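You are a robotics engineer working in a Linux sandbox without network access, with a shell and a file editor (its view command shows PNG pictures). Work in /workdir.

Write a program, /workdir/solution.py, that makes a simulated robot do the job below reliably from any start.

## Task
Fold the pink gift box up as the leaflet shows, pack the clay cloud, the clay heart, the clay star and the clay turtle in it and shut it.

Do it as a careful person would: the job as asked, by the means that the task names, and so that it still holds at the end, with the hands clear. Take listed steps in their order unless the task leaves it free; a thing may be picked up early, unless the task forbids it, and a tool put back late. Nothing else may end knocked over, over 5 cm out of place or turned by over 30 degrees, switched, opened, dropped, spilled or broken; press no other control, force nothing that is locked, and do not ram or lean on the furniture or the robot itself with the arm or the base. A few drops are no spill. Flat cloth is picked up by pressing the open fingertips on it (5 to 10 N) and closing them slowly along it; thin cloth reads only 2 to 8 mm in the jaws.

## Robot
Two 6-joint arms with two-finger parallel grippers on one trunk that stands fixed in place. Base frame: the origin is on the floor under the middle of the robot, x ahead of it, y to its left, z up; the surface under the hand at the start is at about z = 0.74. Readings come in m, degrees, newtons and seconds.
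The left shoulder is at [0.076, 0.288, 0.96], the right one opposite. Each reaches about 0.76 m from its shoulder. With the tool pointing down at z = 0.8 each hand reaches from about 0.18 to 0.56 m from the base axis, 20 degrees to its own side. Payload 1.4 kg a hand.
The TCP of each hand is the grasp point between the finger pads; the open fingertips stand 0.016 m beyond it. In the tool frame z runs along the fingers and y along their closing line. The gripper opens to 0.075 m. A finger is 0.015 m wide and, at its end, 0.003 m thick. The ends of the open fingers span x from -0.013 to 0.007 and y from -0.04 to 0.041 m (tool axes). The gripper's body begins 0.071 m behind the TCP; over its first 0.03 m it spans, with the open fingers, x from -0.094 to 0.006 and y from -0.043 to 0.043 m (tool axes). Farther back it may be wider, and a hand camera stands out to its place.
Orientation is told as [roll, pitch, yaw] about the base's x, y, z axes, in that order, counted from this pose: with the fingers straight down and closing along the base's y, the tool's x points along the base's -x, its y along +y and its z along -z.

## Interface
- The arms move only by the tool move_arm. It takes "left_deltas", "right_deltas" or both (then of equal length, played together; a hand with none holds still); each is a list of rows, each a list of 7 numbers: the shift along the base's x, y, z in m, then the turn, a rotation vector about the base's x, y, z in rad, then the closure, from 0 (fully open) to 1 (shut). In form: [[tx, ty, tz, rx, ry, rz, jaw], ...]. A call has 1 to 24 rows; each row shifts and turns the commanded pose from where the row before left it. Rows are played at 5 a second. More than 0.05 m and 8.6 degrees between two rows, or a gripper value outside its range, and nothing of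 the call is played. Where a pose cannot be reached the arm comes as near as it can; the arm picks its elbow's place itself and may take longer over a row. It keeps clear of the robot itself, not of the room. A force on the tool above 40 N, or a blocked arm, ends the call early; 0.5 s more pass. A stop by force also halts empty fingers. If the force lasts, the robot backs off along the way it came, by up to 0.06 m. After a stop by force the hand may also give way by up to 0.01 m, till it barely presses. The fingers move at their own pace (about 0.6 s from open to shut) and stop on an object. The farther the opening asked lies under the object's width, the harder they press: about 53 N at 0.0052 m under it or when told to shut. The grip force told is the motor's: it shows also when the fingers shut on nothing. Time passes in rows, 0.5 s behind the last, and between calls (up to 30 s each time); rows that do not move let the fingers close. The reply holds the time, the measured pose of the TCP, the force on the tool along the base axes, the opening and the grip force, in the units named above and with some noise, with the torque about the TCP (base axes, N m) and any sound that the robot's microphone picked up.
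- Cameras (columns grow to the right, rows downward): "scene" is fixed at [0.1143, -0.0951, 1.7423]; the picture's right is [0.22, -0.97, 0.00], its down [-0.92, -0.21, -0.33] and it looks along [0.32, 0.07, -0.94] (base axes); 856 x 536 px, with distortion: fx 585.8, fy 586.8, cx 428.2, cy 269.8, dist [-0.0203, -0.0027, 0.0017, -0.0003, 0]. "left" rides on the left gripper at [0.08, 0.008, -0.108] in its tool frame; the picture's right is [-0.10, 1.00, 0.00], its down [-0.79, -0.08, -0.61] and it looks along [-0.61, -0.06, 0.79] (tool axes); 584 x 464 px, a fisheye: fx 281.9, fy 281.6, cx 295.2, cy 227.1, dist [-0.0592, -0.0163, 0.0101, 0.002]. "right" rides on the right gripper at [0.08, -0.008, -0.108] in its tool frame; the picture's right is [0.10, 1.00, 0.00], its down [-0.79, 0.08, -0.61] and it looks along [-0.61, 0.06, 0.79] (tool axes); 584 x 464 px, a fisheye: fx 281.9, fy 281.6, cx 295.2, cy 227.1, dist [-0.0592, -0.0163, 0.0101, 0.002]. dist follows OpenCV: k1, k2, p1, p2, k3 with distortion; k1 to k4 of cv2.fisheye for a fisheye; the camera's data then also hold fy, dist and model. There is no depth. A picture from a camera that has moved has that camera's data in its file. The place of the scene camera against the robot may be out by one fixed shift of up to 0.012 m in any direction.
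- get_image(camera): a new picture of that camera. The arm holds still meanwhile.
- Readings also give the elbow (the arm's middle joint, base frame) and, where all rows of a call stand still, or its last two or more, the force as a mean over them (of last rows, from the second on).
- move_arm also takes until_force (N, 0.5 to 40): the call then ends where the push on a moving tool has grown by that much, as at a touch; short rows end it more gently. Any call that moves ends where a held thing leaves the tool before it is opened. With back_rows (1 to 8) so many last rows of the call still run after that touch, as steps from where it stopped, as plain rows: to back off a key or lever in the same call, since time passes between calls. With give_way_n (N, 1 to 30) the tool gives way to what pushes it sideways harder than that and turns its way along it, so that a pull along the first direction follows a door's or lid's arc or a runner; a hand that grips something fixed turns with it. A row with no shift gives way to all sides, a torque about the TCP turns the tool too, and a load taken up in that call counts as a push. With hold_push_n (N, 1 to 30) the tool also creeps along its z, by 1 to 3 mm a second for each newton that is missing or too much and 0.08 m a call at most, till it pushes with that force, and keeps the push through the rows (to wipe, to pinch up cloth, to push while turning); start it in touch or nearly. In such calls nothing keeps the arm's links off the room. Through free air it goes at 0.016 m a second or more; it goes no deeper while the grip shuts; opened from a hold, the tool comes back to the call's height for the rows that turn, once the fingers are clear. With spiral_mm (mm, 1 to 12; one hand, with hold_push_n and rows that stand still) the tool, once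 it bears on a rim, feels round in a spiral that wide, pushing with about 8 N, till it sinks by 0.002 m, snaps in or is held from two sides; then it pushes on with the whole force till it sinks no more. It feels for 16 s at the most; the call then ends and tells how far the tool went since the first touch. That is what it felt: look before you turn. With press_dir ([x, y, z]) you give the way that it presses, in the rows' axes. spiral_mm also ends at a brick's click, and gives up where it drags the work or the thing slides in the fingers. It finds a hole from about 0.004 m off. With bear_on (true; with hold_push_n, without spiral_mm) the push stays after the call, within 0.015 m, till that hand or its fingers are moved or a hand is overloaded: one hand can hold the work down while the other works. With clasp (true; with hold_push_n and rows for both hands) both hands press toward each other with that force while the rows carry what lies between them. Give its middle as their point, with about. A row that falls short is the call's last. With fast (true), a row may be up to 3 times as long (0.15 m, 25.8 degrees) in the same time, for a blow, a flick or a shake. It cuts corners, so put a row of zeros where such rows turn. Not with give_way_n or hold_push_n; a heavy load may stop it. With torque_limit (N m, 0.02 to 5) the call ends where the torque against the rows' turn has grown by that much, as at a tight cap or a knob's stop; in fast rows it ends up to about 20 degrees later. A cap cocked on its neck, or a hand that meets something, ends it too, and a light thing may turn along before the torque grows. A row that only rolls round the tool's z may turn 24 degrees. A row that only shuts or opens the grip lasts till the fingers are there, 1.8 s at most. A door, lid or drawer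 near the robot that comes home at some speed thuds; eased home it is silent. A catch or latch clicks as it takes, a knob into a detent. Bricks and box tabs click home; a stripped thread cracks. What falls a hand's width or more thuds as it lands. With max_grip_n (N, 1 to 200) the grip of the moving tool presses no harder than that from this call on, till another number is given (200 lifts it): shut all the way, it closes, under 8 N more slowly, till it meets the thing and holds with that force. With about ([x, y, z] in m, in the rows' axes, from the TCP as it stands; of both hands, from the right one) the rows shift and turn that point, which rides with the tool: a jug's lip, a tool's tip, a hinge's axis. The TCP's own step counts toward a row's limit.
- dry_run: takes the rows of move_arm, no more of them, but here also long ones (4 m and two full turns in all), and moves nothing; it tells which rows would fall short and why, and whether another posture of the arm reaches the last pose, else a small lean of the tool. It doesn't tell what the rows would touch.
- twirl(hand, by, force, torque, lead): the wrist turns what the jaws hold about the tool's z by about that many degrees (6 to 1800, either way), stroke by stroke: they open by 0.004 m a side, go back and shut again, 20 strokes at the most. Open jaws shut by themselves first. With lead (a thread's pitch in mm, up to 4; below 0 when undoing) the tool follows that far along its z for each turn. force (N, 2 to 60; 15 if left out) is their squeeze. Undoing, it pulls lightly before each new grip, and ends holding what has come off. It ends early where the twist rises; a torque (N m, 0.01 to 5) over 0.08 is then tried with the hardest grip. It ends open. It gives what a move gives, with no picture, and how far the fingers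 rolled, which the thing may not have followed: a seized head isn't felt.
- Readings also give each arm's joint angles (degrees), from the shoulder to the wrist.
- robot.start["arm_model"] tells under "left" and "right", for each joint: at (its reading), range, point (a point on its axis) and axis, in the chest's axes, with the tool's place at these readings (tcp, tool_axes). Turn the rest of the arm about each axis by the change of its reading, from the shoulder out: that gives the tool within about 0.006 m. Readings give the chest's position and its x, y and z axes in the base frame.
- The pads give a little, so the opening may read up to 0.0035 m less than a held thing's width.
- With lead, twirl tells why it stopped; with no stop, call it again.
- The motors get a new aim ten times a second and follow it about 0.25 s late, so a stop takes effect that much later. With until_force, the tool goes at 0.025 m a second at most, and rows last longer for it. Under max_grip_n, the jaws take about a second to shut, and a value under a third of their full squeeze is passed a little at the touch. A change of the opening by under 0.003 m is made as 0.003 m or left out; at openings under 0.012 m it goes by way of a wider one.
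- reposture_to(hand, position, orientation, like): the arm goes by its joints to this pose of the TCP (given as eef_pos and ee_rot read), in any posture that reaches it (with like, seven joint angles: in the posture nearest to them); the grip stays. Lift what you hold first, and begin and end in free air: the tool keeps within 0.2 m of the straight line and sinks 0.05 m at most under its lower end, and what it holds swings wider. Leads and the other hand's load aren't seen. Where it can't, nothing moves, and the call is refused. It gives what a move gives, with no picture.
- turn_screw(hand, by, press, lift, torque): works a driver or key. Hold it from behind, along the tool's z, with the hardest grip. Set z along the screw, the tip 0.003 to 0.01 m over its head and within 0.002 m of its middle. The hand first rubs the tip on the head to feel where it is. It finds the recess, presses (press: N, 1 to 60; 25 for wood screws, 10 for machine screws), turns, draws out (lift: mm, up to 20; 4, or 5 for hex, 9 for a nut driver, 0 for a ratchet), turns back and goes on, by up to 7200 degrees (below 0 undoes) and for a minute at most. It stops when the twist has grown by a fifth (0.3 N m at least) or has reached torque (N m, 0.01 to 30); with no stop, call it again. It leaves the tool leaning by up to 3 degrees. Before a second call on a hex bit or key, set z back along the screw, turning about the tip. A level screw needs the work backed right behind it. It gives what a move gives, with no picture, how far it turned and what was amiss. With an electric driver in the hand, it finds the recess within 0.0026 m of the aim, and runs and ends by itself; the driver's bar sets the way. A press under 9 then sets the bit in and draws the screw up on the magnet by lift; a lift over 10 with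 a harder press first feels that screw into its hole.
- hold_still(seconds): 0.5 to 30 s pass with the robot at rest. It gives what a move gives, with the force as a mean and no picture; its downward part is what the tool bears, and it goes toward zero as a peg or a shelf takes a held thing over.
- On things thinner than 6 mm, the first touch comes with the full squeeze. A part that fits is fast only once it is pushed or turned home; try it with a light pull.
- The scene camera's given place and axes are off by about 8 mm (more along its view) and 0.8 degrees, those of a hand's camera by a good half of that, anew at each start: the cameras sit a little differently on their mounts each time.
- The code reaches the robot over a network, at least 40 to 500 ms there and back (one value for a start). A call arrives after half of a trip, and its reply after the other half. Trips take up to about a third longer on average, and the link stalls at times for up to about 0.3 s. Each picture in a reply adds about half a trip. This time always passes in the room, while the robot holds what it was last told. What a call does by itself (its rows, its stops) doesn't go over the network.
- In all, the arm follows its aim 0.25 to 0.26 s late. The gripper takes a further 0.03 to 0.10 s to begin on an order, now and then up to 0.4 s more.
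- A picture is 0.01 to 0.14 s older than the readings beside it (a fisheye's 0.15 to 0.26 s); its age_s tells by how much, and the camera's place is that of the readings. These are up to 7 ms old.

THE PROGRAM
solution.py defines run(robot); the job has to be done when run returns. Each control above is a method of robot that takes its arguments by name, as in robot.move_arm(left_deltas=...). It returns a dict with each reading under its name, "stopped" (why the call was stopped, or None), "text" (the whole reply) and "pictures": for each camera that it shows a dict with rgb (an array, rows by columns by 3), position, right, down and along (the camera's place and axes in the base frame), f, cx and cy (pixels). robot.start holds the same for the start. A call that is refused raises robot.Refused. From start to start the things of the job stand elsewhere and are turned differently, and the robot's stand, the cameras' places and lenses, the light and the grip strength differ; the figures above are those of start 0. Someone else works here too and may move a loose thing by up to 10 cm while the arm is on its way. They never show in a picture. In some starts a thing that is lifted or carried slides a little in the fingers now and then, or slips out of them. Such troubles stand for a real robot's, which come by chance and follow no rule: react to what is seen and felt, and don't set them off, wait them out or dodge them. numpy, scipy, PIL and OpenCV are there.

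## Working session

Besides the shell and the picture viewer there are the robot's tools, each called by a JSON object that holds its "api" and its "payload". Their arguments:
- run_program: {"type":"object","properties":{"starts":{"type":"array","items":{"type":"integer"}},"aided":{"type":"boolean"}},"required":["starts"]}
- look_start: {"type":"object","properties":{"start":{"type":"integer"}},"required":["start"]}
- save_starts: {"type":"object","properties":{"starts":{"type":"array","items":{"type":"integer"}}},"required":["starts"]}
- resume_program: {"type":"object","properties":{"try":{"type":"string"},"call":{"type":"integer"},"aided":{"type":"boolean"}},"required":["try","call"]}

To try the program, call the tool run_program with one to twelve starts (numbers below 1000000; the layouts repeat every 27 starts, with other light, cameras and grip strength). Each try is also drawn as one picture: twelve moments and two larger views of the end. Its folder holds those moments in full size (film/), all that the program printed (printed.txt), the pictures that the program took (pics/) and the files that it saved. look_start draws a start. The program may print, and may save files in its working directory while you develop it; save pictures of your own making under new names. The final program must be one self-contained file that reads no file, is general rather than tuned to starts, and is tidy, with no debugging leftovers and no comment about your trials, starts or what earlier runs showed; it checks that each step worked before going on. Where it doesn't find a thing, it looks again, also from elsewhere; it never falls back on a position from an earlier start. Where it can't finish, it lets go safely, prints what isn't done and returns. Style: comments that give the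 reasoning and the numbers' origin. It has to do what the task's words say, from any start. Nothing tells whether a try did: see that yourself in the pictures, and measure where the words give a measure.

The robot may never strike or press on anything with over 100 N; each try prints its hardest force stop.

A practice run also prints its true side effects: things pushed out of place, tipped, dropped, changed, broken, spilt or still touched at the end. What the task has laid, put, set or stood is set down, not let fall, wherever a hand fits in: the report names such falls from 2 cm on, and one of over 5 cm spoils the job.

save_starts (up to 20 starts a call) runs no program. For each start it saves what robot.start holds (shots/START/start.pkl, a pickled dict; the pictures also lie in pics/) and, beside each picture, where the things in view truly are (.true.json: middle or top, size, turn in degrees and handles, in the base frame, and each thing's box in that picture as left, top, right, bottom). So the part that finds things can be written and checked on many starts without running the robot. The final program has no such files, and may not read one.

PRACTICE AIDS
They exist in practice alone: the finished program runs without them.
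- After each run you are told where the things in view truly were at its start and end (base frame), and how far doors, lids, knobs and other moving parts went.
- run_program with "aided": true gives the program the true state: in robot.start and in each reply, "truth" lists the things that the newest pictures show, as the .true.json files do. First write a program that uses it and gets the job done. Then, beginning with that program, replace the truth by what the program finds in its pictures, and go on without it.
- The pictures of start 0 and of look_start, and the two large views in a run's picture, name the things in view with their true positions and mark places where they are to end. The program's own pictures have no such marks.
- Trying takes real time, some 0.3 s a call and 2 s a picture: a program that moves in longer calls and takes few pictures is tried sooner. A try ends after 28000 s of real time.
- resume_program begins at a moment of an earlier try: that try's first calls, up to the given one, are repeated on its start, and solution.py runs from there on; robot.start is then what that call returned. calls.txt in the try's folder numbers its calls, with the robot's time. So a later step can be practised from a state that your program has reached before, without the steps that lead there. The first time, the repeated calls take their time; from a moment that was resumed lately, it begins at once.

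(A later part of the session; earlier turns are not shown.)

View /workdir/pics/sheet.png

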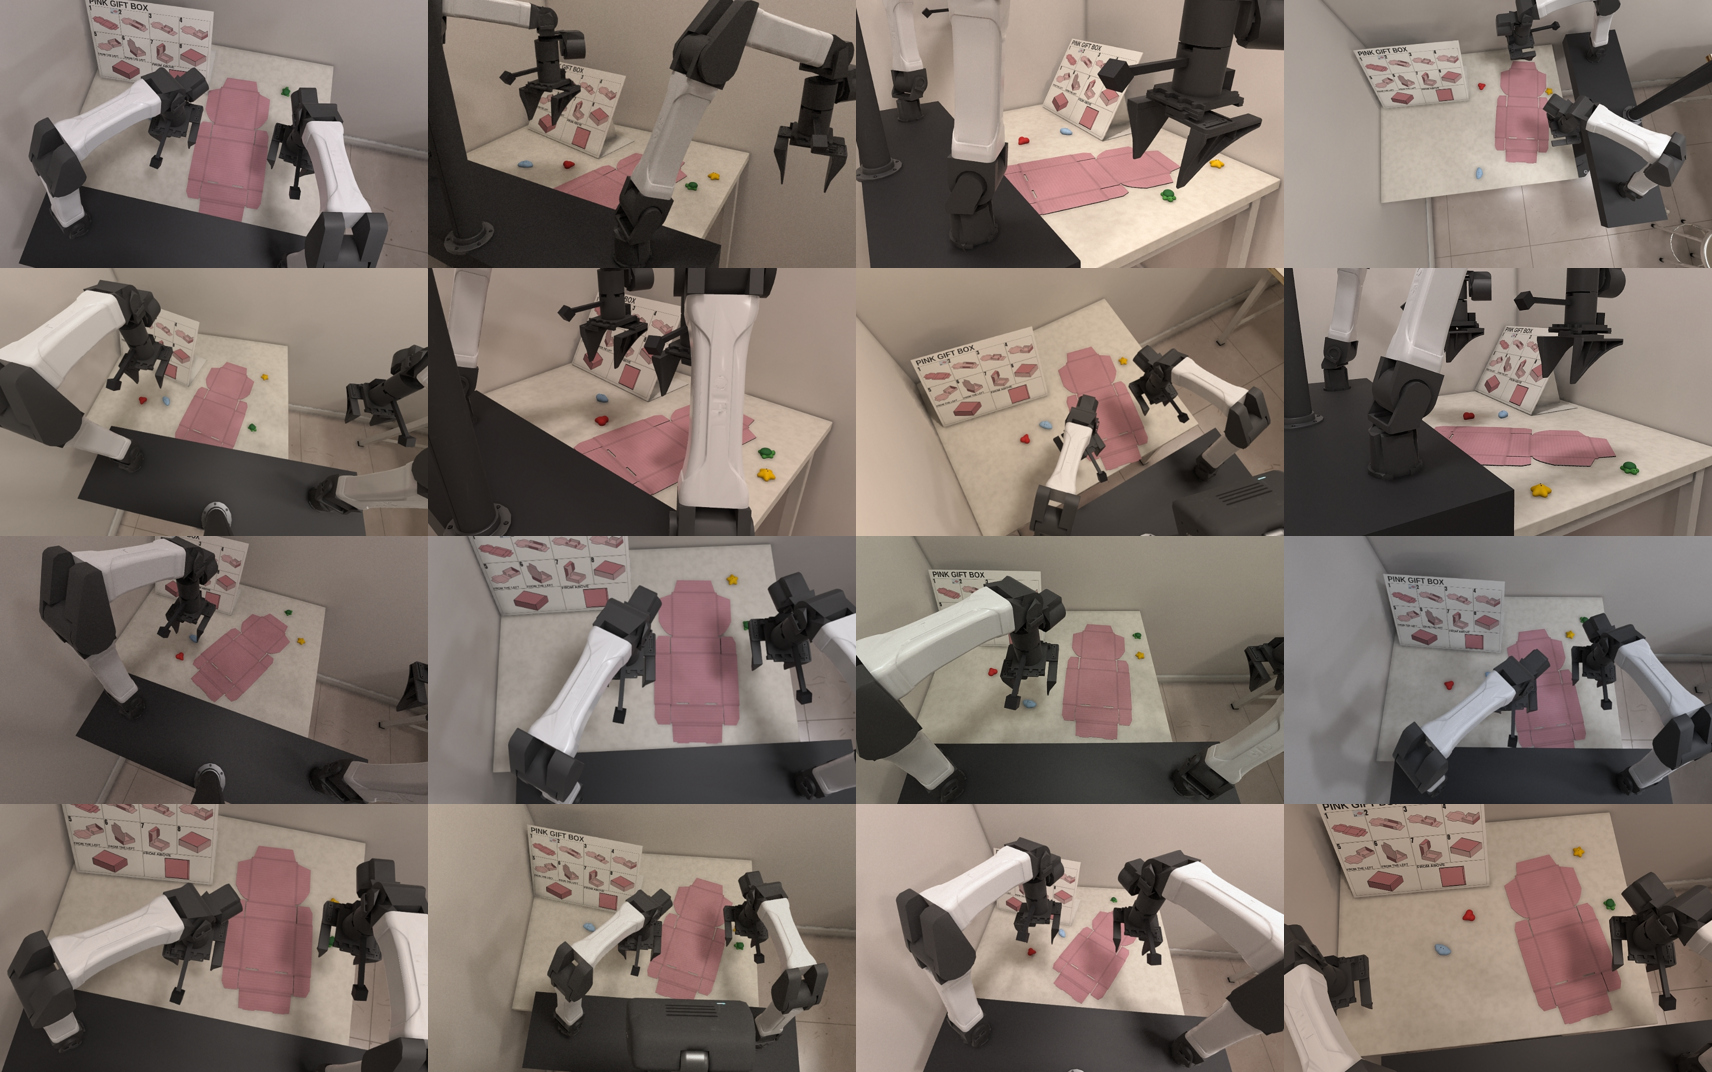

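View /workdir/pics/leaf.png

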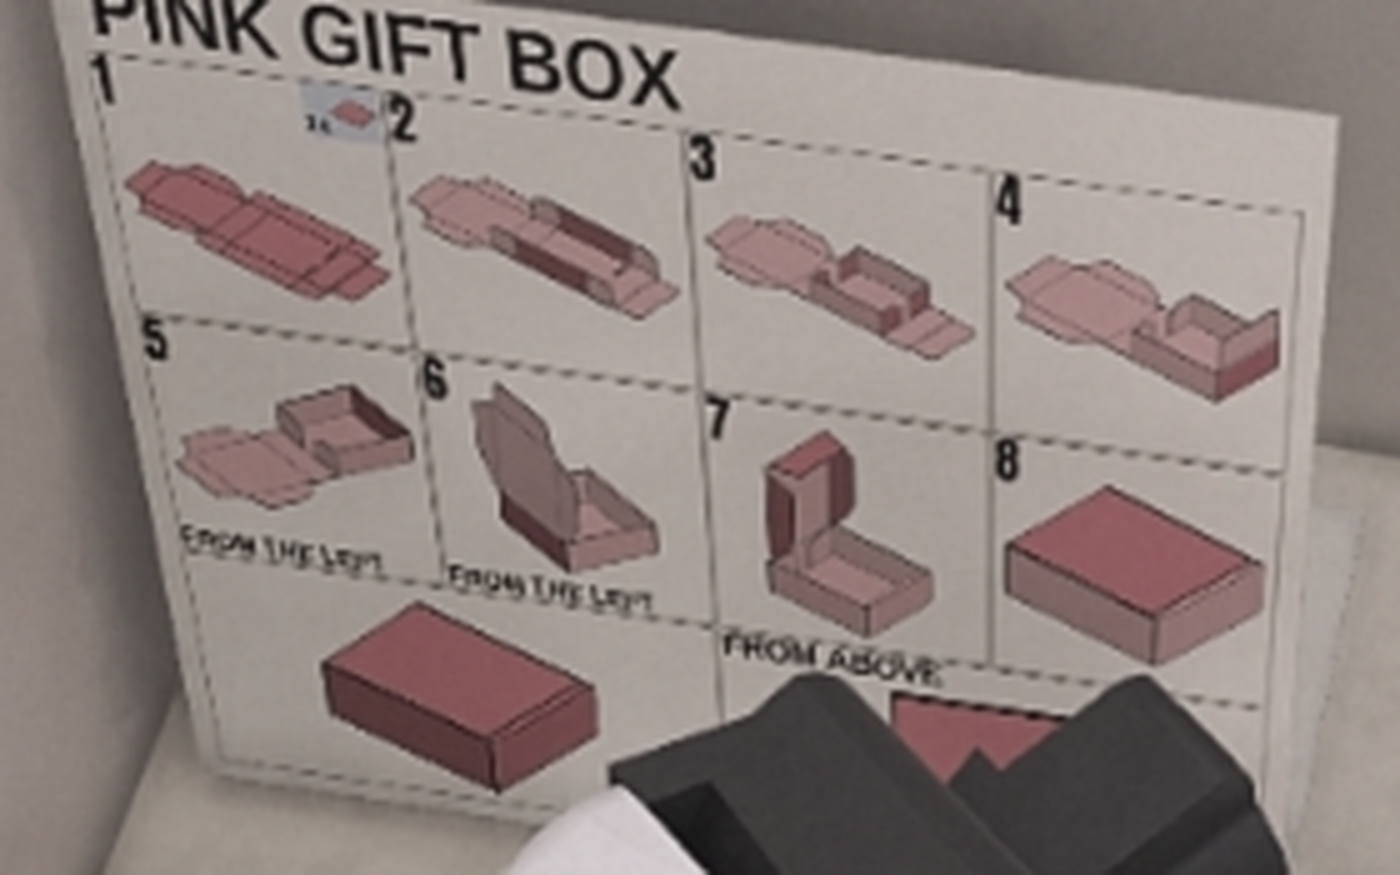

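```bash
cd /workdir; python3 -c "
import importlib.metadata as m
print(sorted((d.metadata['Name'],d.version) for d in m.distributions()))"; python3 -c "
import json
for s in [4,12,3]:
    for t in json.load(open(f'shots/{s}/pics/000_scene.true.json'))['things']: print(s,t)
"
python3 -c "
import pickle
for s in range(27):
    d=pickle.load(open(f'shots/{s}/start.pkl','rb'))
    p=d['pictures']['scene']; l=d['pictures']['left']
    print(s,d['left_eef_pos'],d['left_ee_rot'],d['right_eef_pos'],d['chest position'],p['position'],p['rgb'].shape,p['f'],p['model'],l['rgb'].shape,l['f'],l['model'])
"
```

```text
[('PyOpenGL', '3.1.10'), ('absl-py', '2.2.2'), ('etils', '1.12.0'), ('fsspec', '2024.12.0'), ('glfw', '2.10.0'), ('importlib_resources', '6.4.4'), ('mujoco', '3.10.0'), ('numpy', '2.3.5'), ('opencv-python-headless', '4.12.0.88'), ('pillow', '12.3.0'), ('scipy', '1.16.1'), ('typing_extensions', '4.15.0'), ('zipp', '3.21.0')]
4 {'name': 'pink gift box', 'centre': [0.302, 0.079, 0.741], 'size': [0.153, 0.163, 0.003], 'yaw': -102.0, 'tilt': 0, 'foot_top_z': [0.74, 0.743], 'box': [378, 261, 471, 350]}
4 {'name': 'clay cloud', 'centre': [0.352, 0.308, 0.749], 'size': [0.053, 0.031, 0.018], 'yaw': -136.0, 'tilt': 0, 'foot_top_z': [0.74, 0.758], 'box': [324, 257, 340, 276]}
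4 {'name': 'pink gift box inside', 'top': [0.303, 0.079, 0.743], 'size': [0.126, 0.126], 'yaw': -102.0}
4 {'name': 'clay heart', 'centre': [0.331, 0.42, 0.749], 'size': [0.038, 0.038, 0.018], 'yaw': -89.0, 'tilt': 0, 'foot_top_z': [0.74, 0.758], 'box': [277, 257, 294, 273]}
4 {'name': 'clay star', 'centre': [0.572, -0.137, 0.749], 'size': [0.039, 0.038, 0.018], 'yaw': 153.0, 'tilt': 0, 'foot_top_z': [0.74, 0.757], 'box': [521, 212, 537, 225]}
4 {'name': 'clay turtle', 'centre': [0.294, -0.099, 0.749], 'size': [0.032, 0.038, 0.018], 'yaw': -35.0, 'tilt': 0, 'foot_top_z': [0.74, 0.758], 'box': [496, 311, 513, 328]}
4 {'name': 'pink gift box left front ear', 'centre': [0.217, 0.201, 0.741], 'handles': [[0.192, 0.195, 0.741]], 'moves': 'turns', 'axis': [0.2, 0.98, 0.0], 'pivot': [0.246, 0.196, 0.741], 'now': -0.0, 'shut_open': [90.0, 0.0], 'box': [349, 314, 377, 344]}
4 {'name': 'pink gift box left side', 'centre': [0.322, 0.179, 0.741], 'moves': 'turns', 'axis': [0.98, -0.2, 0.0], 'pivot': [0.317, 0.154, 0.741], 'now': -0.0, 'shut_open': [90.0, 0.0], 'box': [358, 255, 408, 322]}
4 {'name': 'pink gift box left back ear', 'centre': [0.427, 0.158, 0.741], 'handles': [[0.446, 0.144, 0.741]], 'moves': 'turns', 'axis': [-0.2, -0.98, 0.0], 'pivot': [0.399, 0.164, 0.741], 'now': 0.0, 'shut_open': [90.0, 0.0], 'box': [389, 238, 417, 262]}
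4 {'name': 'pink gift box front wall', 'centre': [0.197, 0.101, 0.741], 'moves': 'turns', 'axis': [0.2, 0.98, 0.0], 'pivot': [0.222, 0.096, 0.741], 'now': -0.0, 'shut_open': [90.0, 0.0], 'box': [368, 323, 445, 357]}
4 {'name': 'pink gift box wall top', 'centre': [0.168, 0.107, 0.741], 'moves': 'turns', 'axis': [0.2, 0.98, 0.0], 'pivot': [0.172, 0.106, 0.741], 'now': -0.0, 'shut_open': [90.0, 0.0]}
4 {'name': 'pink gift box inner wall', 'centre': [0.14, 0.112, 0.741], 'handles': [[0.124, 0.116, 0.741]], 'moves': 'turns', 'axis': [0.2, 0.98, 0.0], 'pivot': [0.165, 0.107, 0.741], 'now': -0.0, 'shut_open': [90.0, 0.0]}
4 {'name': 'pink gift box back wall', 'centre': [0.407, 0.058, 0.741], 'moves': 'turns', 'axis': [-0.2, -0.98, 0.0], 'pivot': [0.382, 0.063, 0.741], 'now': -0.0, 'shut_open': [90.0, 0.0], 'box': [409, 244, 478, 284]}
4 {'name': 'box leaflet', 'centre': [0.595, 0.403, 0.873], 'size': [0.42, 0.193, 0.265], 'yaw': -106.0, 'tilt': 0, 'foot_top_z': [0.74, 1.005], 'box': [238, 82, 414, 239]}
4 {'name': 'pink gift box left lid wing', 'centre': [0.528, 0.127, 0.741], 'handles': [[0.543, 0.139, 0.741]], 'moves': 'turns', 'axis': [0.98, -0.2, 0.0], 'pivot': [0.521, 0.108, 0.741], 'now': 0.0, 'shut_open': [90.0, 0.0], 'box': [412, 200, 440, 242]}
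4 {'name': 'pink gift box right front ear', 'centre': [0.176, 0.001, 0.741], 'handles': [[0.155, 0.01, 0.741]], 'moves': 'turns', 'axis': [0.2, 0.98, 0.0], 'pivot': [0.205, -0.006, 0.741], 'now': -0.0, 'shut_open': [90.0, 0.0], 'box': [443, 349, 467, 362]}
12 {'name': 'pink gift box', 'centre': [0.406, -0.143, 0.741], 'size': [0.153, 0.163, 0.003], 'yaw': -85.0, 'tilt': 0, 'foot_top_z': [0.74, 0.743], 'box': [479, 226, 592, 345]}
12 {'name': 'clay cloud', 'centre': [0.368, 0.254, 0.749], 'size': [0.053, 0.031, 0.018], 'yaw': 153.0, 'tilt': 0, 'foot_top_z': [0.74, 0.758]}
12 {'name': 'pink gift box inside', 'top': [0.408, -0.143, 0.743], 'size': [0.126, 0.126], 'yaw': -85.0}
12 {'name': 'clay heart', 'centre': [0.412, 0.124, 0.749], 'size': [0.038, 0.038, 0.018], 'yaw': 179.0, 'tilt': 0, 'foot_top_z': [0.74, 0.758]}
12 {'name': 'clay star', 'centre': [0.576, -0.316, 0.749], 'size': [0.039, 0.038, 0.018], 'yaw': 61.0, 'tilt': 0, 'foot_top_z': [0.74, 0.757], 'box': [658, 188, 679, 198]}
12 {'name': 'clay turtle', 'centre': [0.459, -0.327, 0.749], 'size': [0.032, 0.038, 0.018], 'yaw': 26.0, 'tilt': 0, 'foot_top_z': [0.74, 0.758], 'box': [657, 263, 669, 287]}
12 {'name': 'pink gift box left front ear', 'centre': [0.291, -0.05, 0.741], 'handles': [[0.269, -0.062, 0.741]], 'moves': 'turns', 'axis': [-0.08, 1.0, 0.0], 'pivot': [0.32, -0.047, 0.741], 'now': -0.0, 'shut_open': [90.0, 0.0], 'box': [443, 325, 478, 371]}
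12 {'name': 'pink gift box right front ear', 'centre': [0.307, -0.253, 0.741], 'handles': [[0.284, -0.251, 0.741]], 'moves': 'turns', 'axis': [-0.08, 1.0, 0.0], 'pivot': [0.337, -0.252, 0.741], 'now': -0.0, 'shut_open': [90.0, 0.0], 'box': [586, 343, 620, 387]}
12 {'name': 'pink gift box left side', 'centre': [0.398, -0.041, 0.741], 'moves': 'turns', 'axis': [1.0, 0.08, 0.0], 'pivot': [0.4, -0.067, 0.741], 'now': -0.0, 'shut_open': [90.0, 0.0], 'box': [445, 225, 490, 330]}
12 {'name': 'pink gift box right side', 'centre': [0.414, -0.245, 0.741], 'moves': 'turns', 'axis': [-1.0, -0.08, 0.0], 'pivot': [0.412, -0.219, 0.741], 'now': -0.0, 'shut_open': [90.0, 0.0], 'box': [586, 240, 625, 347]}
12 {'name': 'pink gift box front wall', 'centre': [0.299, -0.152, 0.741], 'moves': 'turns', 'axis': [-0.08, 1.0, 0.0], 'pivot': [0.325, -0.15, 0.741], 'now': -0.0, 'shut_open': [90.0, 0.0], 'box': [476, 332, 587, 381]}
12 {'name': 'pink gift box wall top', 'centre': [0.27, -0.154, 0.741], 'moves': 'turns', 'axis': [-0.08, 1.0, 0.0], 'pivot': [0.274, -0.154, 0.741], 'now': -0.0, 'shut_open': [90.0, 0.0], 'box': [478, 368, 582, 385]}
12 {'name': 'pink gift box inner wall', 'centre': [0.242, -0.156, 0.741], 'handles': [[0.225, -0.158, 0.741]], 'moves': 'turns', 'axis': [-0.08, 1.0, 0.0], 'pivot': [0.267, -0.154, 0.741], 'now': 0.0, 'shut_open': [90.0, 0.0], 'box': [476, 372, 582, 421]}
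12 {'name': 'pink gift box right back ear', 'centre': [0.521, -0.236, 0.741], 'handles': [[0.542, -0.23, 0.741]], 'moves': 'turns', 'axis': [0.08, -1.0, 0.0], 'pivot': [0.492, -0.239, 0.741], 'now': 0.0, 'shut_open': [90.0, 0.0], 'box': [594, 204, 625, 244]}
12 {'name': 'pink gift box left back ear', 'centre': [0.504, -0.033, 0.741], 'handles': [[0.527, -0.041, 0.741]], 'moves': 'turns', 'axis': [0.08, -1.0, 0.0], 'pivot': [0.476, -0.034, 0.741], 'now': 0.0, 'shut_open': [90.0, 0.0], 'box': [468, 190, 491, 227]}
12 {'name': 'pink gift box back wall', 'centre': [0.513, -0.134, 0.741], 'moves': 'turns', 'axis': [0.08, -1.0, 0.0], 'pivot': [0.487, -0.136, 0.741], 'now': -0.0, 'shut_open': [90.0, 0.0], 'box': [490, 194, 594, 237]}
3 {'name': 'pink gift box', 'centre': [0.416, -0.057, 0.741], 'size': [0.153, 0.163, 0.003], 'yaw': 170.0, 'tilt': 0, 'foot_top_z': [0.74, 0.743], 'box': [442, 213, 509, 281]}
3 {'name': 'clay cloud', 'centre': [0.644, 0.155, 0.749], 'size': [0.053, 0.031, 0.018], 'yaw': 78.0, 'tilt': 0, 'foot_top_z': [0.74, 0.758], 'box': [384, 335, 398, 358]}
3 {'name': 'pink gift box inside', 'top': [0.416, -0.059, 0.743], 'size': [0.126, 0.126], 'yaw': 170.0}
3 {'name': 'clay heart', 'centre': [0.587, -0.27, 0.749], 'size': [0.038, 0.038, 0.018], 'yaw': -73.0, 'tilt': 0, 'foot_top_z': [0.74, 0.758], 'box': [388, 166, 403, 180]}
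3 {'name': 'clay star', 'centre': [0.262, -0.202, 0.749], 'size': [0.039, 0.038, 0.018], 'yaw': -92.0, 'tilt': 0, 'foot_top_z': [0.74, 0.757], 'box': [522, 176, 538, 190]}
3 {'name': 'clay turtle', 'centre': [0.22, -0.063, 0.749], 'size': [0.032, 0.038, 0.018], 'yaw': 86.0, 'tilt': 0, 'foot_top_z': [0.74, 0.758]}
3 {'name': 'pink gift box lid', 'centre': [0.381, -0.264, 0.741], 'moves': 'turns', 'axis': [-0.99, 0.17, 0.0], 'pivot': [0.394, -0.188, 0.741], 'now': 0.0, 'shut_open': [90.0, 0.0], 'box': [448, 136, 508, 195]}
3 {'name': 'pink gift box lid flap', 'centre': [0.364, -0.359, 0.741], 'handles': [[0.361, -0.373, 0.741]], 'moves': 'turns', 'axis': [-0.99, 0.17, 0.0], 'pivot': [0.367, -0.339, 0.741], 'now': 0.0, 'shut_open': [90.0, 0.0], 'box': [452, 122, 505, 139]}
3 {'name': 'pink gift box right front ear', 'centre': [0.334, 0.066, 0.741], 'handles': [[0.342, 0.088, 0.741]], 'moves': 'turns', 'axis': [0.99, -0.17, 0.0], 'pivot': [0.329, 0.037, 0.741], 'now': -0.0, 'shut_open': [90.0, 0.0], 'box': [509, 279, 529, 305]}
3 {'name': 'pink gift box right lid wing', 'centre': [0.29, -0.251, 0.741], 'handles': [[0.273, -0.26, 0.741]], 'moves': 'turns', 'axis': [0.17, 0.99, 0.0], 'pivot': [0.31, -0.251, 0.741], 'now': 0.0, 'shut_open': [90.0, 0.0], 'box': [507, 142, 525, 193]}
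3 {'name': 'pink gift box right side', 'centre': [0.316, -0.04, 0.741], 'moves': 'turns', 'axis': [0.17, 0.99, 0.0], 'pivot': [0.341, -0.044, 0.741], 'now': -0.0, 'shut_open': [90.0, 0.0], 'box': [508, 216, 530, 281]}
3 {'name': 'pink gift box left lid wing', 'centre': [0.47, -0.283, 0.741], 'handles': [[0.483, -0.297, 0.741]], 'moves': 'turns', 'axis': [-0.17, -0.99, 0.0], 'pivot': [0.451, -0.276, 0.741], 'now': 0.0, 'shut_open': [90.0, 0.0], 'box': [432, 139, 451, 191]}
3 {'name': 'pink gift box back wall', 'centre': [0.398, -0.163, 0.741], 'moves': 'turns', 'axis': [-0.99, 0.17, 0.0], 'pivot': [0.402, -0.138, 0.741], 'now': -0.0, 'shut_open': [90.0, 0.0], 'box': [446, 192, 509, 215]}
3 {'name': 'pink gift box front wall', 'centre': [0.435, 0.048, 0.741], 'moves': 'turns', 'axis': [0.99, -0.17, 0.0], 'pivot': [0.43, 0.023, 0.741], 'now': -0.0, 'shut_open': [90.0, 0.0], 'box': [442, 277, 509, 303]}
3 {'name': 'pink gift box wall top', 'centre': [0.44, 0.077, 0.741], 'moves': 'turns', 'axis': [0.99, -0.17, 0.0], 'pivot': [0.439, 0.073, 0.741], 'now': -0.0, 'shut_open': [90.0, 0.0], 'box': [443, 299, 506, 305]}
3 {'name': 'pink gift box right back ear', 'centre': [0.298, -0.145, 0.741], 'handles': [[0.298, -0.167, 0.741]], 'moves': 'turns', 'axis': [-0.99, 0.17, 0.0], 'pivot': [0.302, -0.117, 0.741], 'now': 0.0, 'shut_open': [90.0, 0.0], 'box': [510, 194, 528, 217]}
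0 [0.3264, 0.0731, 0.9529] [0.1, -0.6, -0.4] [0.3159, -0.2357, 0.9517] [-0.0001, -0.0, 0.9598] [ 0.1143 -0.0951  1.7423] (536, 856, 3) 585.8 radial (464, 584, 3) 281.9 fisheye
1 [0.2621, 0.0802, 0.9873] [-0.1, -0.3, -0.3] [0.312, -0.5429, 0.9527] [-0.0002, -0.0002, 0.9598] [-0.3637 -0.5525  1.3149] (536, 856, 3) 703.9 radial (464, 584, 3) 281.9 fisheye
2 [0.2727, 0.4489, 1.0153] [0.3, -0.3, 0.3] [0.254, -0.4749, 0.9938] [-0.0, -0.0, 0.9599] [-0.0409 -0.7439  1.2123] (536, 856, 3) 703.9 radial (464, 584, 3) 281.9 fisheye
3 [0.2679, 0.0517, 0.9527] [-0.6, 0.0, -0.3] [0.3717, -0.3073, 0.9524] [-0.0001, 0.0002, 0.9598] [0.5615 0.2393 1.8025] (536, 856, 3) 457.4 radial (464, 584, 3) 281.9 fisheye
4 [0.2816, 0.2764, 1.0131] [0.1, 0.0, -0.2] [0.3024, -0.3979, 0.9511] [0.0, 0.0001, 0.9599] [0.0252 0.0132 1.4653] (536, 856, 3) 347.4 radial (464, 584, 3) 281.9 fisheye
5 [0.3565, 0.1693, 0.9523] [0.2, -0.4, -0.3] [0.3249, -0.0752, 0.9522] [0.0001, 0.0, 0.96] [-0.1648 -0.4152  1.2569] (536, 856, 3) 703.9 radial (464, 584, 3) 281.9 fisheye
6 [0.2707, 0.0399, 0.9523] [-0.1, -0.5, -0.3] [0.307, -0.2472, 0.9516] [0.0, -0.0001, 0.9599] [0.0642 0.2345 2.0472] (536, 856, 3) 703.9 radial (464, 584, 3) 281.9 fisheye
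7 [0.3072, 0.1284, 0.952] [-0.6, -0.2, -0.3] [0.3766, -0.2537, 0.9526] [-0.0001, -0.0002, 0.96] [-0.0425 -0.739   1.073 ] (536, 856, 3) 703.9 radial (464, 584, 3) 281.9 fisheye
8 [0.3301, 0.218, 0.9518] [0.3, -0.5, -0.2] [0.2803, -0.4381, 1.0139] [-0.0001, 0.0, 0.9598] [0.0183 0.0223 1.462 ] (536, 856, 3) 359.5 radial (464, 584, 3) 281.9 fisheye
9 [0.3064, 0.1348, 1.0067] [0.2, -0.4, -0.3] [0.3385, -0.2007, 0.9784] [0.0001, 0.0002, 0.9599] [0.1644 0.0999 1.7591] (536, 856, 3) 674.9 radial (464, 584, 3) 281.9 fisheye
10 [0.2604, 0.086, 0.9967] [-0.1, -0.5, -0.2] [0.2903, -0.5625, 0.9525] [-0.0, 0.0001, 0.96] [ 3.4300e-02 -5.0000e-04  1.4724e+00] (536, 856, 3) 423.5 radial (464, 584, 3) 281.9 fisheye
11 [0.2643, 0.0682, 0.9775] [0.9, 0.2, -0.1] [0.3518, -0.1754, 0.9522] [-0.0001, 0.0001, 0.9602] [0.1031 0.0993 1.7809] (536, 856, 3) 540.4 radial (464, 584, 3) 281.9 fisheye
12 [0.2675, 0.0481, 0.9524] [-0.4, 0.2, -0.3] [0.3343, -0.266, 0.996] [0.0001, 0.0001, 0.9599] [ 0.1105 -0.008   1.7341] (536, 856, 3) 703.9 radial (464, 584, 3) 281.9 fisheye
13 [0.2605, 0.0816, 0.9945] [-0.6, -0.3, -0.3] [0.3275, -0.2182, 1.0022] [-0.0, 0.0001, 0.9601] [-0.0624  0.0662  2.035 ] (536, 856, 3) 703.9 radial (464, 584, 3) 281.9 fisheye
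14 [0.3152, 0.1219, 1.0084] [-1.6, -2.0, -0.3] [0.3032, -0.1357, 1.0103] [0.0001, -0.0002, 0.96] [0.0341 0.0057 1.4724] (536, 856, 3) 354.8 radial (464, 584, 3) 281.9 fisheye
15 [0.2684, 0.46, 0.9748] [0.7, 0.1, 0.1] [0.292, -0.1604, 0.9857] [-0.0001, 0.0001, 0.9601] [0.1704 0.1632 1.7332] (536, 856, 3) 688.2 radial (464, 584, 3) 281.9 fisheye
16 [0.3523, 0.1784, 0.952] [0.3, -0.3, -0.3] [0.3192, -0.101, 0.9525] [-0.0, -0.0001, 0.96] [0.1686 0.0702 1.722 ] (536, 856, 3) 703.9 radial (464, 584, 3) 281.9 fisheye
17 [0.2669, 0.0557, 0.9885] [-0.6, -0.1, -0.3] [0.2951, -0.2608, 0.9517] [0.0001, -0.0, 0.9599] [ 0.1714 -0.1487  1.785 ] (536, 856, 3) 523.5 radial (464, 584, 3) 281.9 fisheye
18 [0.2611, 0.0768, 0.9881] [-0.8, -0.2, -0.4] [0.2972, -0.5557, 0.9529] [-0.0, -0.0001, 0.96] [-0.0265 -0.5323  1.6506] (536, 856, 3) 545.1 radial (464, 584, 3) 281.9 fisheye
19 [0.3593, 0.1607, 0.9524] [-0.6, -0.2, -0.3] [0.2759, -0.4428, 0.9817] [-0.0001, 0.0, 0.96] [ 0.0198 -0.1216  2.1508] (536, 856, 3) 703.9 radial (464, 584, 3) 281.9 fisheye
20 [0.2616, 0.4618, 1.0157] [0.7, -0.1, 0.1] [0.3282, -0.5219, 0.9537] [-0.0001, -0.0001, 0.96] [0.177  0.042  1.8622] (536, 856, 3) 516.0 radial (464, 584, 3) 281.9 fisheye
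21 [0.2692, 0.0429, 0.9517] [0.9, 0.2, -0.1] [0.2805, -0.1785, 1.0189] [-0.0, 0.0001, 0.96] [ 0.0206 -0.0131  1.462 ] (536, 856, 3) 352.2 radial (464, 584, 3) 281.9 fisheye
22 [0.267, 0.0563, 0.9525] [-0.6, -0.1, -0.2] [0.3528, -0.1761, 0.9528] [-0.0, -0.0001, 0.96] [ 0.0825 -0.1422  2.0744] (536, 856, 3) 703.9 radial (464, 584, 3) 281.9 fisheye
23 [0.2577, 0.0872, 1.0099] [-0.6, 0.1, -0.3] [0.3296, -0.2163, 0.9521] [0.0, 0.0002, 0.9601] [0.1858 0.0357 1.7743] (536, 856, 3) 449.4 radial (464, 584, 3) 281.9 fisheye
24 [0.2633, 0.0696, 0.9883] [-0.4, 0.0, -0.4] [0.3273, -0.2187, 0.9517] [-0.0001, 0.0001, 0.9599] [0.2016 0.223  1.7717] (536, 856, 3) 684.3 radial (464, 584, 3) 281.9 fisheye
25 [0.3192, 0.0945, 0.9774] [-0.7, -0.2, -0.4] [0.341, -0.1978, 0.9518] [-0.0, -0.0, 0.96] [ 0.0211 -0.003   1.4614] (536, 856, 3) 379.2 radial (464, 584, 3) 281.9 fisheye
26 [0.2721, 0.036, 0.9525] [-0.1, -0.6, -0.3] [0.3151, -0.3208, 0.9513] [-0.0001, 0.0, 0.9601] [ 0.1416 -0.0906  1.796 ] (536, 856, 3) 495.8 radial (464, 584, 3) 281.9 fisheye
```

View /workdir/shots/12/pics/000_scene.png

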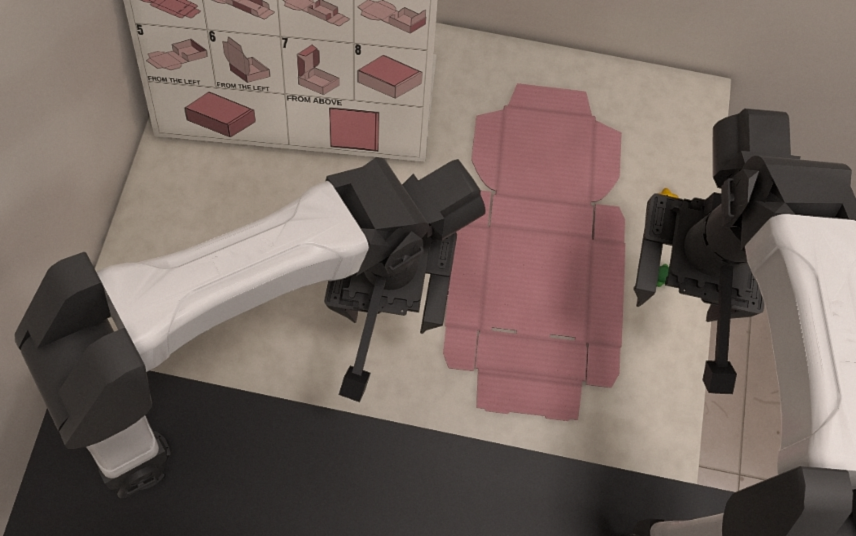

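View /workdir/shots/2/pics/000_scene.png

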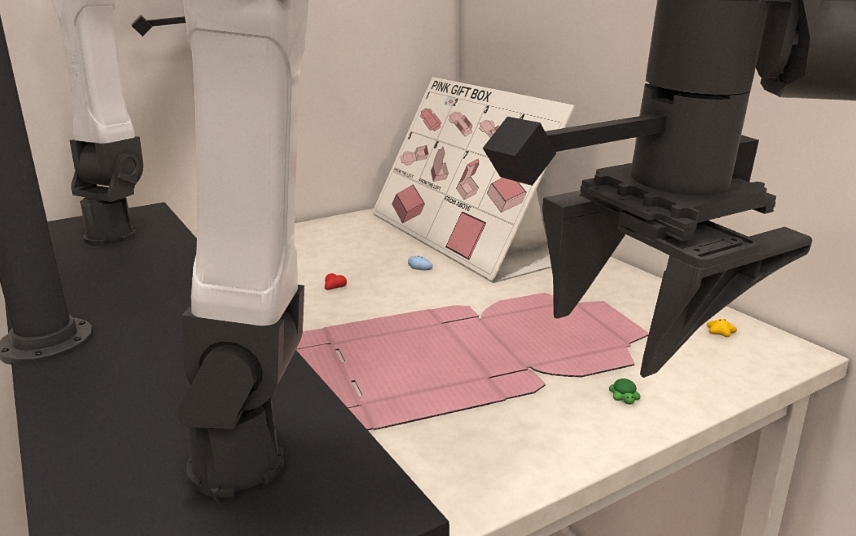

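```bash
cd /workdir
cat > solution.py <<'E'
import numpy as np, time, pickle
def show(r,tag):
    print(tag, r['clock'], r['right_eef_pos'], r['right_ee_rot'], r['right_contact_force'], r['right_opening'], r['stopped'], list(r['pictures']), 'truth' in r, time.time()-T0)
T0=time.time()
def run(robot):
    print([k for k in dir(robot) if not k.startswith('_')])
    r=robot.start; show(r,'start')
    r=robot.move_arm(right_deltas=[[0,0,0,0,0,0,0]]); show(r,'zero'); print(r['text']); print(r.keys())
    r=robot.move_arm(right_deltas=[[0,0,0,0,0,0,0]]); show(r,'zero')
    for i in range(4):
        r=robot.move_arm(right_deltas=[[0.002,0,0,0,0,0,0]]); show(r,'+2mm x')
    for i in range(6):
        r=robot.move_arm(right_deltas=[[-0.002,0,0,0,0,0,0]]); show(r,'-2mm x')
    for i in range(6):
        r=robot.move_arm(right_deltas=[[0,0,0.002,0,0,0,0]]); show(r,'+2mm z')
    for i in range(6):
        r=robot.move_arm(right_deltas=[[0,0,-0.002,0,0,0,0]]); show(r,'-2mm z')
    r=robot.get_image(camera='scene'); show(r,'img'); print(r['text'])
    a=np.radians(7.5)
    r=robot.move_arm(right_deltas=[[0,0,0,0,0,a,0]]*6); show(r,'yaw45'); robot.get_image(camera='scene')
    r=robot.move_arm(right_deltas=[[0,0,0,0,0,0,1]]*2); show(r,'shut'); robot.get_image(camera='scene'); robot.get_image(camera='right')
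    r=robot.move_arm(right_deltas=[[0,0,0,0,0,-a,1]]*6); show(r,'yaw0'); robot.get_image(camera='scene')
    r=robot.move_arm(right_deltas=[[0,0,0,0,0,-a,1]]*6); show(r,'yaw-45'); robot.get_image(camera='scene')
    r=robot.move_arm(right_deltas=[[0,0,0,0,0,-a,0]]*6); show(r,'yaw-90'); robot.get_image(camera='scene')
    r=robot.move_arm(right_deltas=[[0,0,0,0,0,-a,0]]*6); show(r,'yaw-135'); robot.get_image(camera='scene');print(r['text'])
    r=robot.dry_run(right_deltas=[[0.5,0.3,-0.2,0,0,2.3,0]]); print(r['text'], r.keys())
E
```

```text
(no output)
```

{"api": "run_program", "payload": {"starts": [2], "aided": true}}

```text
start 2: the program crashed; ended at 19 s after 25 calls; force stops 0; side effects: none; picture: runs/003_start2/film.png
truly, at the start (base frame, m): pink gift box middle [0.339, -0.055, 0.741], turned -101.0 degrees; clay cloud middle [0.514, 0.209, 0.749], turned 104.0 degrees; pink gift box inside top [0.341, -0.055, 0.743], turned -101.0 degrees; clay heart middle [0.359, 0.214, 0.749], turned -60.0 degrees; clay star middle [0.741, -0.218, 0.749], turned 155.0 degrees; clay turtle middle [0.514, -0.263, 0.749], turned -30.0 degrees; pink gift box right side middle [0.32, -0.155, 0.741], turned to -0.0 degrees (shut 90.0, open 0.0); pink gift box right back ear middle [0.425, -0.175, 0.741], turned to 0.0 degrees (shut 90.0, open 0.0); pink gift box right front ear middle [0.214, -0.134, 0.741], turned to -0.0 degrees (shut 90.0, open 0.0)
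truly, at the end (base frame, m): pink gift box middle [0.339, -0.055, 0.741], turned -101.0 degrees; clay cloud middle [0.514, 0.209, 0.749], turned 104.0 degrees; pink gift box inside top [0.341, -0.055, 0.743], turned -101.0 degrees; clay heart middle [0.359, 0.214, 0.749], turned -60.0 degrees; clay star middle [0.741, -0.218, 0.749], turned 155.0 degrees; clay turtle middle [0.514, -0.263, 0.749], turned -30.0 degrees; pink gift box right side middle [0.32, -0.155, 0.741], turned to -0.0 degrees (shut 90.0, open 0.0); pink gift box right front ear middle [0.214, -0.134, 0.741], turned to -0.0 degrees (shut 90.0, open 0.0); pink gift box right back ear middle [0.425, -0.175, 0.741], turned to 0.0 degrees (shut 90.0, open 0.0)
truly, parts that move: pink gift box right side turns from 90 (shut) to 0 (open) degrees: -0 at the start, -0 to -0 on the way, -0 at the end; pink gift box right back ear turns from 90 (shut) to 0 (open) degrees: 0 at the start, 0 to 0 on the way, 0 at the end; pink gift box right front ear turns from 90 (shut) to 0 (open) degrees: -0 at the start, -0 to -0 on the way, -0 at the end
 [0.7, -1.1, 0.5] 0.0749 None [] True 4.734809398651123
-2mm x 7.1 [0.2583, -0.4758, 0.993] [-0.8, 0.2, -0.2] [1.8, -1.1, 0.4] 0.0749 None [] True 5.208202123641968
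-2mm x 7.9 [0.2562, -0.4749, 0.9921] [-0.6, 0.5, -0.2] [1.7, -1.1, 0.7] 0.0749 None [] True 5.683675289154053
-2mm x 8.7 [0.2545, -0.4744, 0.9921] [-0.6, 0.5, -0.2] [2.2, -0.4, 2.1] 0.0749 None [] True 6.190345525741577
-2mm x 9.4 [0.253, -0.4742, 0.9921] [-0.5, 0.5, -0.2] [2.1, -0.2, 1.9] 0.0749 None [] True 6.710342645645142
+2mm z 10.2 [0.2521, -0.4742, 0.9927] [-0.5, 0.5, -0.2] [-0.6, 1.1, -0.6] 0.0749 None [] True 7.255730390548706
+2mm z 11.0 [0.251, -0.4734, 0.9931] [-0.3, 0.8, -0.2] [0.7, 0.5, -1.5] 0.0749 None [] True 7.804093837738037
+2mm z 11.8 [0.2507, -0.4731, 0.9954] [-0.3, 0.9, -0.2] [-0.9, 0.9, -0.7] 0.0749 None [] True 8.60988974571228
+2mm z 12.6 [0.2511, -0.4734, 0.9973] [-0.4, 0.8, -0.2] [-1.0, 0.6, -2.1] 0.0749 None [] True 9.155916929244995
+2mm z 13.3 [0.2508, -0.4733, 0.999] [-0.3, 0.8, -0.2] [-1.1, 0.7, -2.9] 0.0749 None [] True 9.691583395004272
+2mm z 14.1 [0.251, -0.4734, 1.0015] [-0.4, 0.7, -0.2] [-0.2, 0.5, -0.5] 0.0749 None [] True 10.23917531967163
-2mm z 14.9 [0.2512, -0.474, 1.0014] [-0.5, 0.6, -0.2] [1.5, -0.8, 0.9] 0.0749 None [] True 10.78847360610962
-2mm z 15.7 [0.2517, -0.4744, 1.0011] [-0.6, 0.5, -0.2] [2.1, -1.5, 0.8] 0.0749 None [] True 11.323470830917358
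-2mm z 16.5 [0.2512, -0.4742, 0.9997] [-0.5, 0.6, -0.2] [2.2, -1.2, 2.1] 0.0749 None [] True 11.83760666847229
-2mm z 17.3 [0.2514, -0.4745, 0.9973] [-0.5, 0.6, -0.2] [1.3, -1.3, 1.5] 0.0749 None [] True 12.565009593963623
-2mm z 18.1 [0.2511, -0.474, 0.9952] [-0.5, 0.6, -0.2] [2.1, -0.9, 0.7] 0.0749 None [] True 13.06140661239624
-2mm z 18.8 [0.2513, -0.4743, 0.993] [-0.5, 0.6, -0.2] [1.8, -1.7, 1.3] 0.0749 None [] True 13.547978639602661
Traceback (most recent call last):
  File "solution.py", line 18, in run
    r=robot.get_image(camera='scene'); show(r,'img'); print(r['text'])
                                       ~~~~^^^^^^^^^
  File "solution.py", line 3, in show
    print(tag, r['clock'], r['right_eef_pos'], r['right_ee_rot'], r['right_contact_force'], r['right_opening'], r['stopped'], list(r['pictures']), 'truth' in r, time.time()-T0)
               ~^^^^^^^^^
KeyError: 'clock'
```

```bash
cd /workdir; head -50 runs/003_start2/printed.txt; ls -R runs/003_start2; head runs/003_start2/calls.txt
cat > solution.py <<'E'
import numpy as np, time, pickle
def show(r,tag):
    print(tag, r['clock'], r['right_eef_pos'], r['right_ee_rot'], r['right_contact_force'], r['right_opening'], r['stopped'], list(r['pictures']), 'truth' in r, time.time()-T0)
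T0=time.time()
def run(robot):
    r=robot.get_image(camera='scene'); print(r.keys()); print(r['text'],time.time()-T0)
    a=np.radians(7.5)
    r=robot.move_arm(right_deltas=[[0,0,0,0,0,a,0]]*6); show(r,'yaw45'); robot.get_image(camera='scene')
    r=robot.move_arm(right_deltas=[[0,0,0,0,0,0,1]]*2); show(r,'shut'); robot.get_image(camera='scene'); robot.get_image(camera='right')
    r=robot.move_arm(right_deltas=[[0,0,0,0,0,-a,1]]*6); show(r,'yaw0'); robot.get_image(camera='scene')
    r=robot.move_arm(right_deltas=[[0,0,0,0,0,-a,1]]*6); show(r,'yaw-45'); robot.get_image(camera='scene')
    r=robot.move_arm(right_deltas=[[0,0,0,0,0,-a,0]]*6); show(r,'yaw-90'); robot.get_image(camera='scene')
    r=robot.dry_run(right_deltas=[[0.5,0.3,-0.2,0,0,2.3,0]]); print(r['text'], r.keys())
E
```

```text
['Refused', 'start']
start 0.0 [0.254, -0.4749, 0.9938] [-0.8, 0.2, -0.1] [0.1, -0.5, -0.8] 0.0749 None ['scene', 'right', 'left'] True 0.03745317459106445
zero 0.8 [0.2544, -0.4747, 0.9937] [-0.8, 0.2, -0.1] [-0.7, -0.3, 0.4] 0.0749 None [] True 0.6254069805145264
clock: 0.8
left_eef_pos: [0.2726, 0.4489, 1.0153]
left_ee_rot: [0.3, -0.3, 0.3]
left_contact_force: [0.1, 0.0, -0.7]
left_mean force: [0.07, -0.11, 0.02]
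left_torque: [0.02, -0.05, 0.0]
left_opening: 0.0749
left_gripper_force: 0.1
left_joint angles: [-30.1, 5.4, 0.0, 90.8, 83.4, 90.1, -29.8]
left_elbow: [0.0991, 0.3219, 1.2231]
right_eef_pos: [0.2544, -0.4747, 0.9937]
right_ee_rot: [-0.8, 0.2, -0.1]
right_contact_force: [-0.7, -0.3, 0.4]
right_mean force: [0.24, -0.01, 0.06]
right_torque: [0.01, 0.0, 0.0]
right_opening: 0.0749
right_gripper_force: 0.0
right_joint angles: [-35.8, 4.8, 0.0, 96.5, 78.4, 90.7, -35.7]
right_elbow: [0.0941, -0.325, 1.223]
right joints allow a turn about the tool's z of: [160.0, -80.0]
chest position: [-0.0, -0.0, 0.9599]
chest axes: [[1.0, 0.0, 0.0], [0.0, 1.0, 0.0], [0.0, 0.0, 1.0]]
dict_keys(['stopped', 'text', 'clock', 'left_eef_pos', 'left_ee_rot', 'left_contact_force', 'left_mean force', 'left_torque', 'left_opening', 'left_gripper_force', 'left_joint angles', 'left_elbow', 'right_eef_pos', 'right_ee_rot', 'right_contact_force', 'right_mean force', 'right_torque', 'right_opening', 'right_gripper_force', 'right_joint angles', 'right_elbow', "right joints allow a turn about the tool's z of", 'chest position', 'chest axes', 'truth', 'pictures'])
zero 1.6 [0.2544, -0.4747, 0.9937] [-0.8, 0.2, -0.1] [-0.1, -0.2, 0.2] 0.0749 None [] True 1.137660026550293
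+2mm x 2.4 [0.2547, -0.4743, 0.9937] [-0.8, 0.2, 0.0] [-1.1, 1.0, -2.1] 0.0749 None [] True 1.692317008972168
+2mm x 3.1 [0.2553, -0.4742, 0.9936] [-0.8, 0.2, 0.0] [-2.6, 1.9, -1.8] 0.0749 None [] True 2.2545464038848877
+2mm x 3.9 [0.2582, -0.475, 0.9942] [-0.9, 0.0, -0.1] [-3.5, 1.2, -1.9] 0.0749 None [] True 2.8074753284454346
+2mm x 4.7 [0.259, -0.4747, 0.9929] [-0.7, 0.2, 0.0] [-2.9, 1.3, -1.5] 0.0749 None [] True 3.423426628112793
-2mm x 5.5 [0.259, -0.4748, 0.993] [-0.8, 0.2, 0.0] [-0.6, -0.9, 0.1] 0.0749 None [] True 3.931316614151001
-2mm x 6.3 [0.2588, -0.4751, 0.9931] [-0.8, 0.2, -0.1] [0.7, -1.1, 0.5] 0.0749 None [] True 4.734809398651123
-2mm x 7.1 [0.2583, -0.4758, 0.993] [-0.8, 0.2, -0.2] [1.8, -1.1, 0.4] 0.0749 None [] True 5.208202123641968
-2mm x 7.9 [0.2562, -0.4749, 0.9921] [-0.6, 0.5, -0.2] [1.7, -1.1, 0.7] 0.0749 None [] True 5.683675289154053
-2mm x 8.7 [0.2545, -0.4744, 0.9921] [-0.6, 0.5, -0.2] [2.2, -0.4, 2.1] 0.0749 None [] True 6.190345525741577
-2mm x 9.4 [0.253, -0.4742, 0.9921] [-0.5, 0.5, -0.2] [2.1, -0.2, 1.9] 0.0749 None [] True 6.710342645645142
+2mm z 10.2 [0.2521, -0.4742, 0.9927] [-0.5, 0.5, -0.2] [-0.6, 1.1, -0.6] 0.0749 None [] True 7.255730390548706
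+2mm z 11.0 [0.251, -0.4734, 0.9931] [-0.3, 0.8, -0.2] [0.7, 0.5, -1.5] 0.0749 None [] True 7.804093837738037
+2mm z 11.8 [0.2507, -0.4731, 0.9954] [-0.3, 0.9, -0.2] [-0.9, 0.9, -0.7] 0.0749 None [] True 8.60988974571228
+2mm z 12.6 [0.2511, -0.4734, 0.9973] [-0.4, 0.8, -0.2] [-1.0, 0.6, -2.1] 0.0749 None [] True 9.155916929244995
+2mm z 13.3 [0.2508, -0.4733, 0.999] [-0.3, 0.8, -0.2] [-1.1, 0.7, -2.9] 0.0749 None [] True 9.691583395004272
+2mm z 14.1 [0.251, -0.4734, 1.0015] [-0.4, 0.7, -0.2] [-0.2, 0.5, -0.5] 0.0749 None [] True 10.23917531967163
-2mm z 14.9 [0.2512, -0.474, 1.0014] [-0.5, 0.6, -0.2] [1.5, -0.8, 0.9] 0.0749 None [] True 10.78847360610962
-2mm z 15.7 [0.2517, -0.4744, 1.0011] [-0.6, 0.5, -0.2] [2.1, -1.5, 0.8] 0.0749 None [] True 11.323470830917358
-2mm z 16.5 [0.2512, -0.4742, 0.9997] [-0.5, 0.6, -0.2] [2.2, -1.2, 2.1] 0.0749 None [] True 11.83760666847229
-2mm z 17.3 [0.2514, -0.4745, 0.9973] [-0.5, 0.6, -0.2] [1.3, -1.3, 1.5] 0.0749 None [] True 12.565009593963623
-2mm z 18.1 [0.2511, -0.474, 0.9952] [-0.5, 0.6, -0.2] [2.1, -0.9, 0.7] 0.0749 None [] True 13.06140661239624
-2mm z 18.8 [0.2513, -0.4743, 0.993] [-0.5, 0.6, -0.2] [1.8, -1.7, 1.3] 0.0749 None [] True 13.547978639602661
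Traceback (most recent call last):
runs/003_start2:
calls.txt
film
film.png
pics
printed.txt
solution.py

runs/003_start2/film:
00_0s.png
01_0s.png
02_5s.png
03_5s.png
04_11s.png
05_11s.png
06_16s.png
07_16s.png
08_19s.png
09_19s.png
10_19s.png
11_19s.png

runs/003_start2/pics:
000_left.json
000_left.png
000_right.json
000_right.png
000_scene.json
000_scene.png
028_scene.json
028_scene.png
1 0.8 s move_arm
2 1.6 s move_arm
3 2.4 s move_arm
4 3.1 s move_arm
5 3.9 s move_arm
6 4.7 s move_arm
7 5.5 s move_arm
8 6.3 s move_arm
9 7.1 s move_arm
10 7.9 s move_arm
```

{"api": "run_program", "payload": {"starts": [2], "aided": true}}

```text
start 2: the program ran to its end; ended at 10 s after 13 calls; force stops 0; side effects: none; picture: runs/004_start2/film.png
truly, at the start (base frame, m): pink gift box middle [0.339, -0.055, 0.741], turned -101.0 degrees; clay cloud middle [0.514, 0.209, 0.749], turned 104.0 degrees; pink gift box inside top [0.341, -0.055, 0.743], turned -101.0 degrees; clay heart middle [0.359, 0.214, 0.749], turned -60.0 degrees; clay star middle [0.741, -0.218, 0.749], turned 155.0 degrees; clay turtle middle [0.514, -0.263, 0.749], turned -30.0 degrees; pink gift box right side middle [0.32, -0.155, 0.741], turned to -0.0 degrees (shut 90.0, open 0.0); pink gift box right back ear middle [0.425, -0.175, 0.741], turned to 0.0 degrees (shut 90.0, open 0.0); pink gift box right front ear middle [0.214, -0.134, 0.741], turned to -0.0 degrees (shut 90.0, open 0.0)
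truly, at the end (base frame, m): pink gift box middle [0.339, -0.055, 0.741], turned -101.0 degrees; clay cloud middle [0.514, 0.209, 0.749], turned 104.0 degrees; pink gift box inside top [0.341, -0.055, 0.743], turned -101.0 degrees; clay heart middle [0.359, 0.214, 0.749], turned -60.0 degrees; clay star middle [0.741, -0.218, 0.749], turned 155.0 degrees; clay turtle middle [0.514, -0.263, 0.749], turned -30.0 degrees; pink gift box right side middle [0.32, -0.155, 0.741], turned to -0.0 degrees (shut 90.0, open 0.0); pink gift box right back ear middle [0.425, -0.175, 0.741], turned to 0.0 degrees (shut 90.0, open 0.0); pink gift box right front ear middle [0.214, -0.134, 0.741], turned to -0.0 degrees (shut 90.0, open 0.0)
truly, parts that move: pink gift box right side turns from 90 (shut) to 0 (open) degrees: -0 at the start, -0 to -0 on the way, -0 at the end; pink gift box right back ear turns from 90 (shut) to 0 (open) degrees: 0 at the start, 0 to 0 on the way, 0 at the end; pink gift box right front ear turns from 90 (shut) to 0 (open) degrees: -0 at the start, -0 to -0 on the way, -0 at the end
dict_keys(['stopped', 'text', 'taken', 'truth', 'pictures'])
taken 0.8204500675201416
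yaw45 2.1 [0.254, -0.4754, 0.9933] [-0.4, 0.5, 44.1] [1.5, -1.5, 1.8] 0.0749 None [] True 2.014165163040161
shut 3.8 [0.2542, -0.4751, 0.9931] [-0.5, 0.3, 44.7] [2.1, -1.2, -0.3] 0.0 None [] True 3.9265735149383545
yaw0 5.9 [0.2539, -0.473, 0.9932] [-0.8, -0.2, 0.9] [-1.9, 1.9, -2.2] 0.0 None [] True 6.313960075378418
yaw-45 7.8 [0.2538, -0.4725, 0.9936] [-0.6, 0.2, -44.2] [-2.1, 4.1, -3.6] 0.0 None [] True 8.229859113693237
yaw-90 9.7 [0.2576, -0.476, 0.9922] [-1.1, 0.3, -89.2] [2.9, -1.8, 0.7] 0.0746 None [] True 10.03322720527649
right hand would fall short: row 1 (row 1: joint 4 at its end (1 is at the shoulder); short by 0.285 m and 61.0 degrees; no clear posture reaches the last pose from here) dict_keys(['stopped', 'text', 'right hand would fall short', 'truth', 'pictures'])
```

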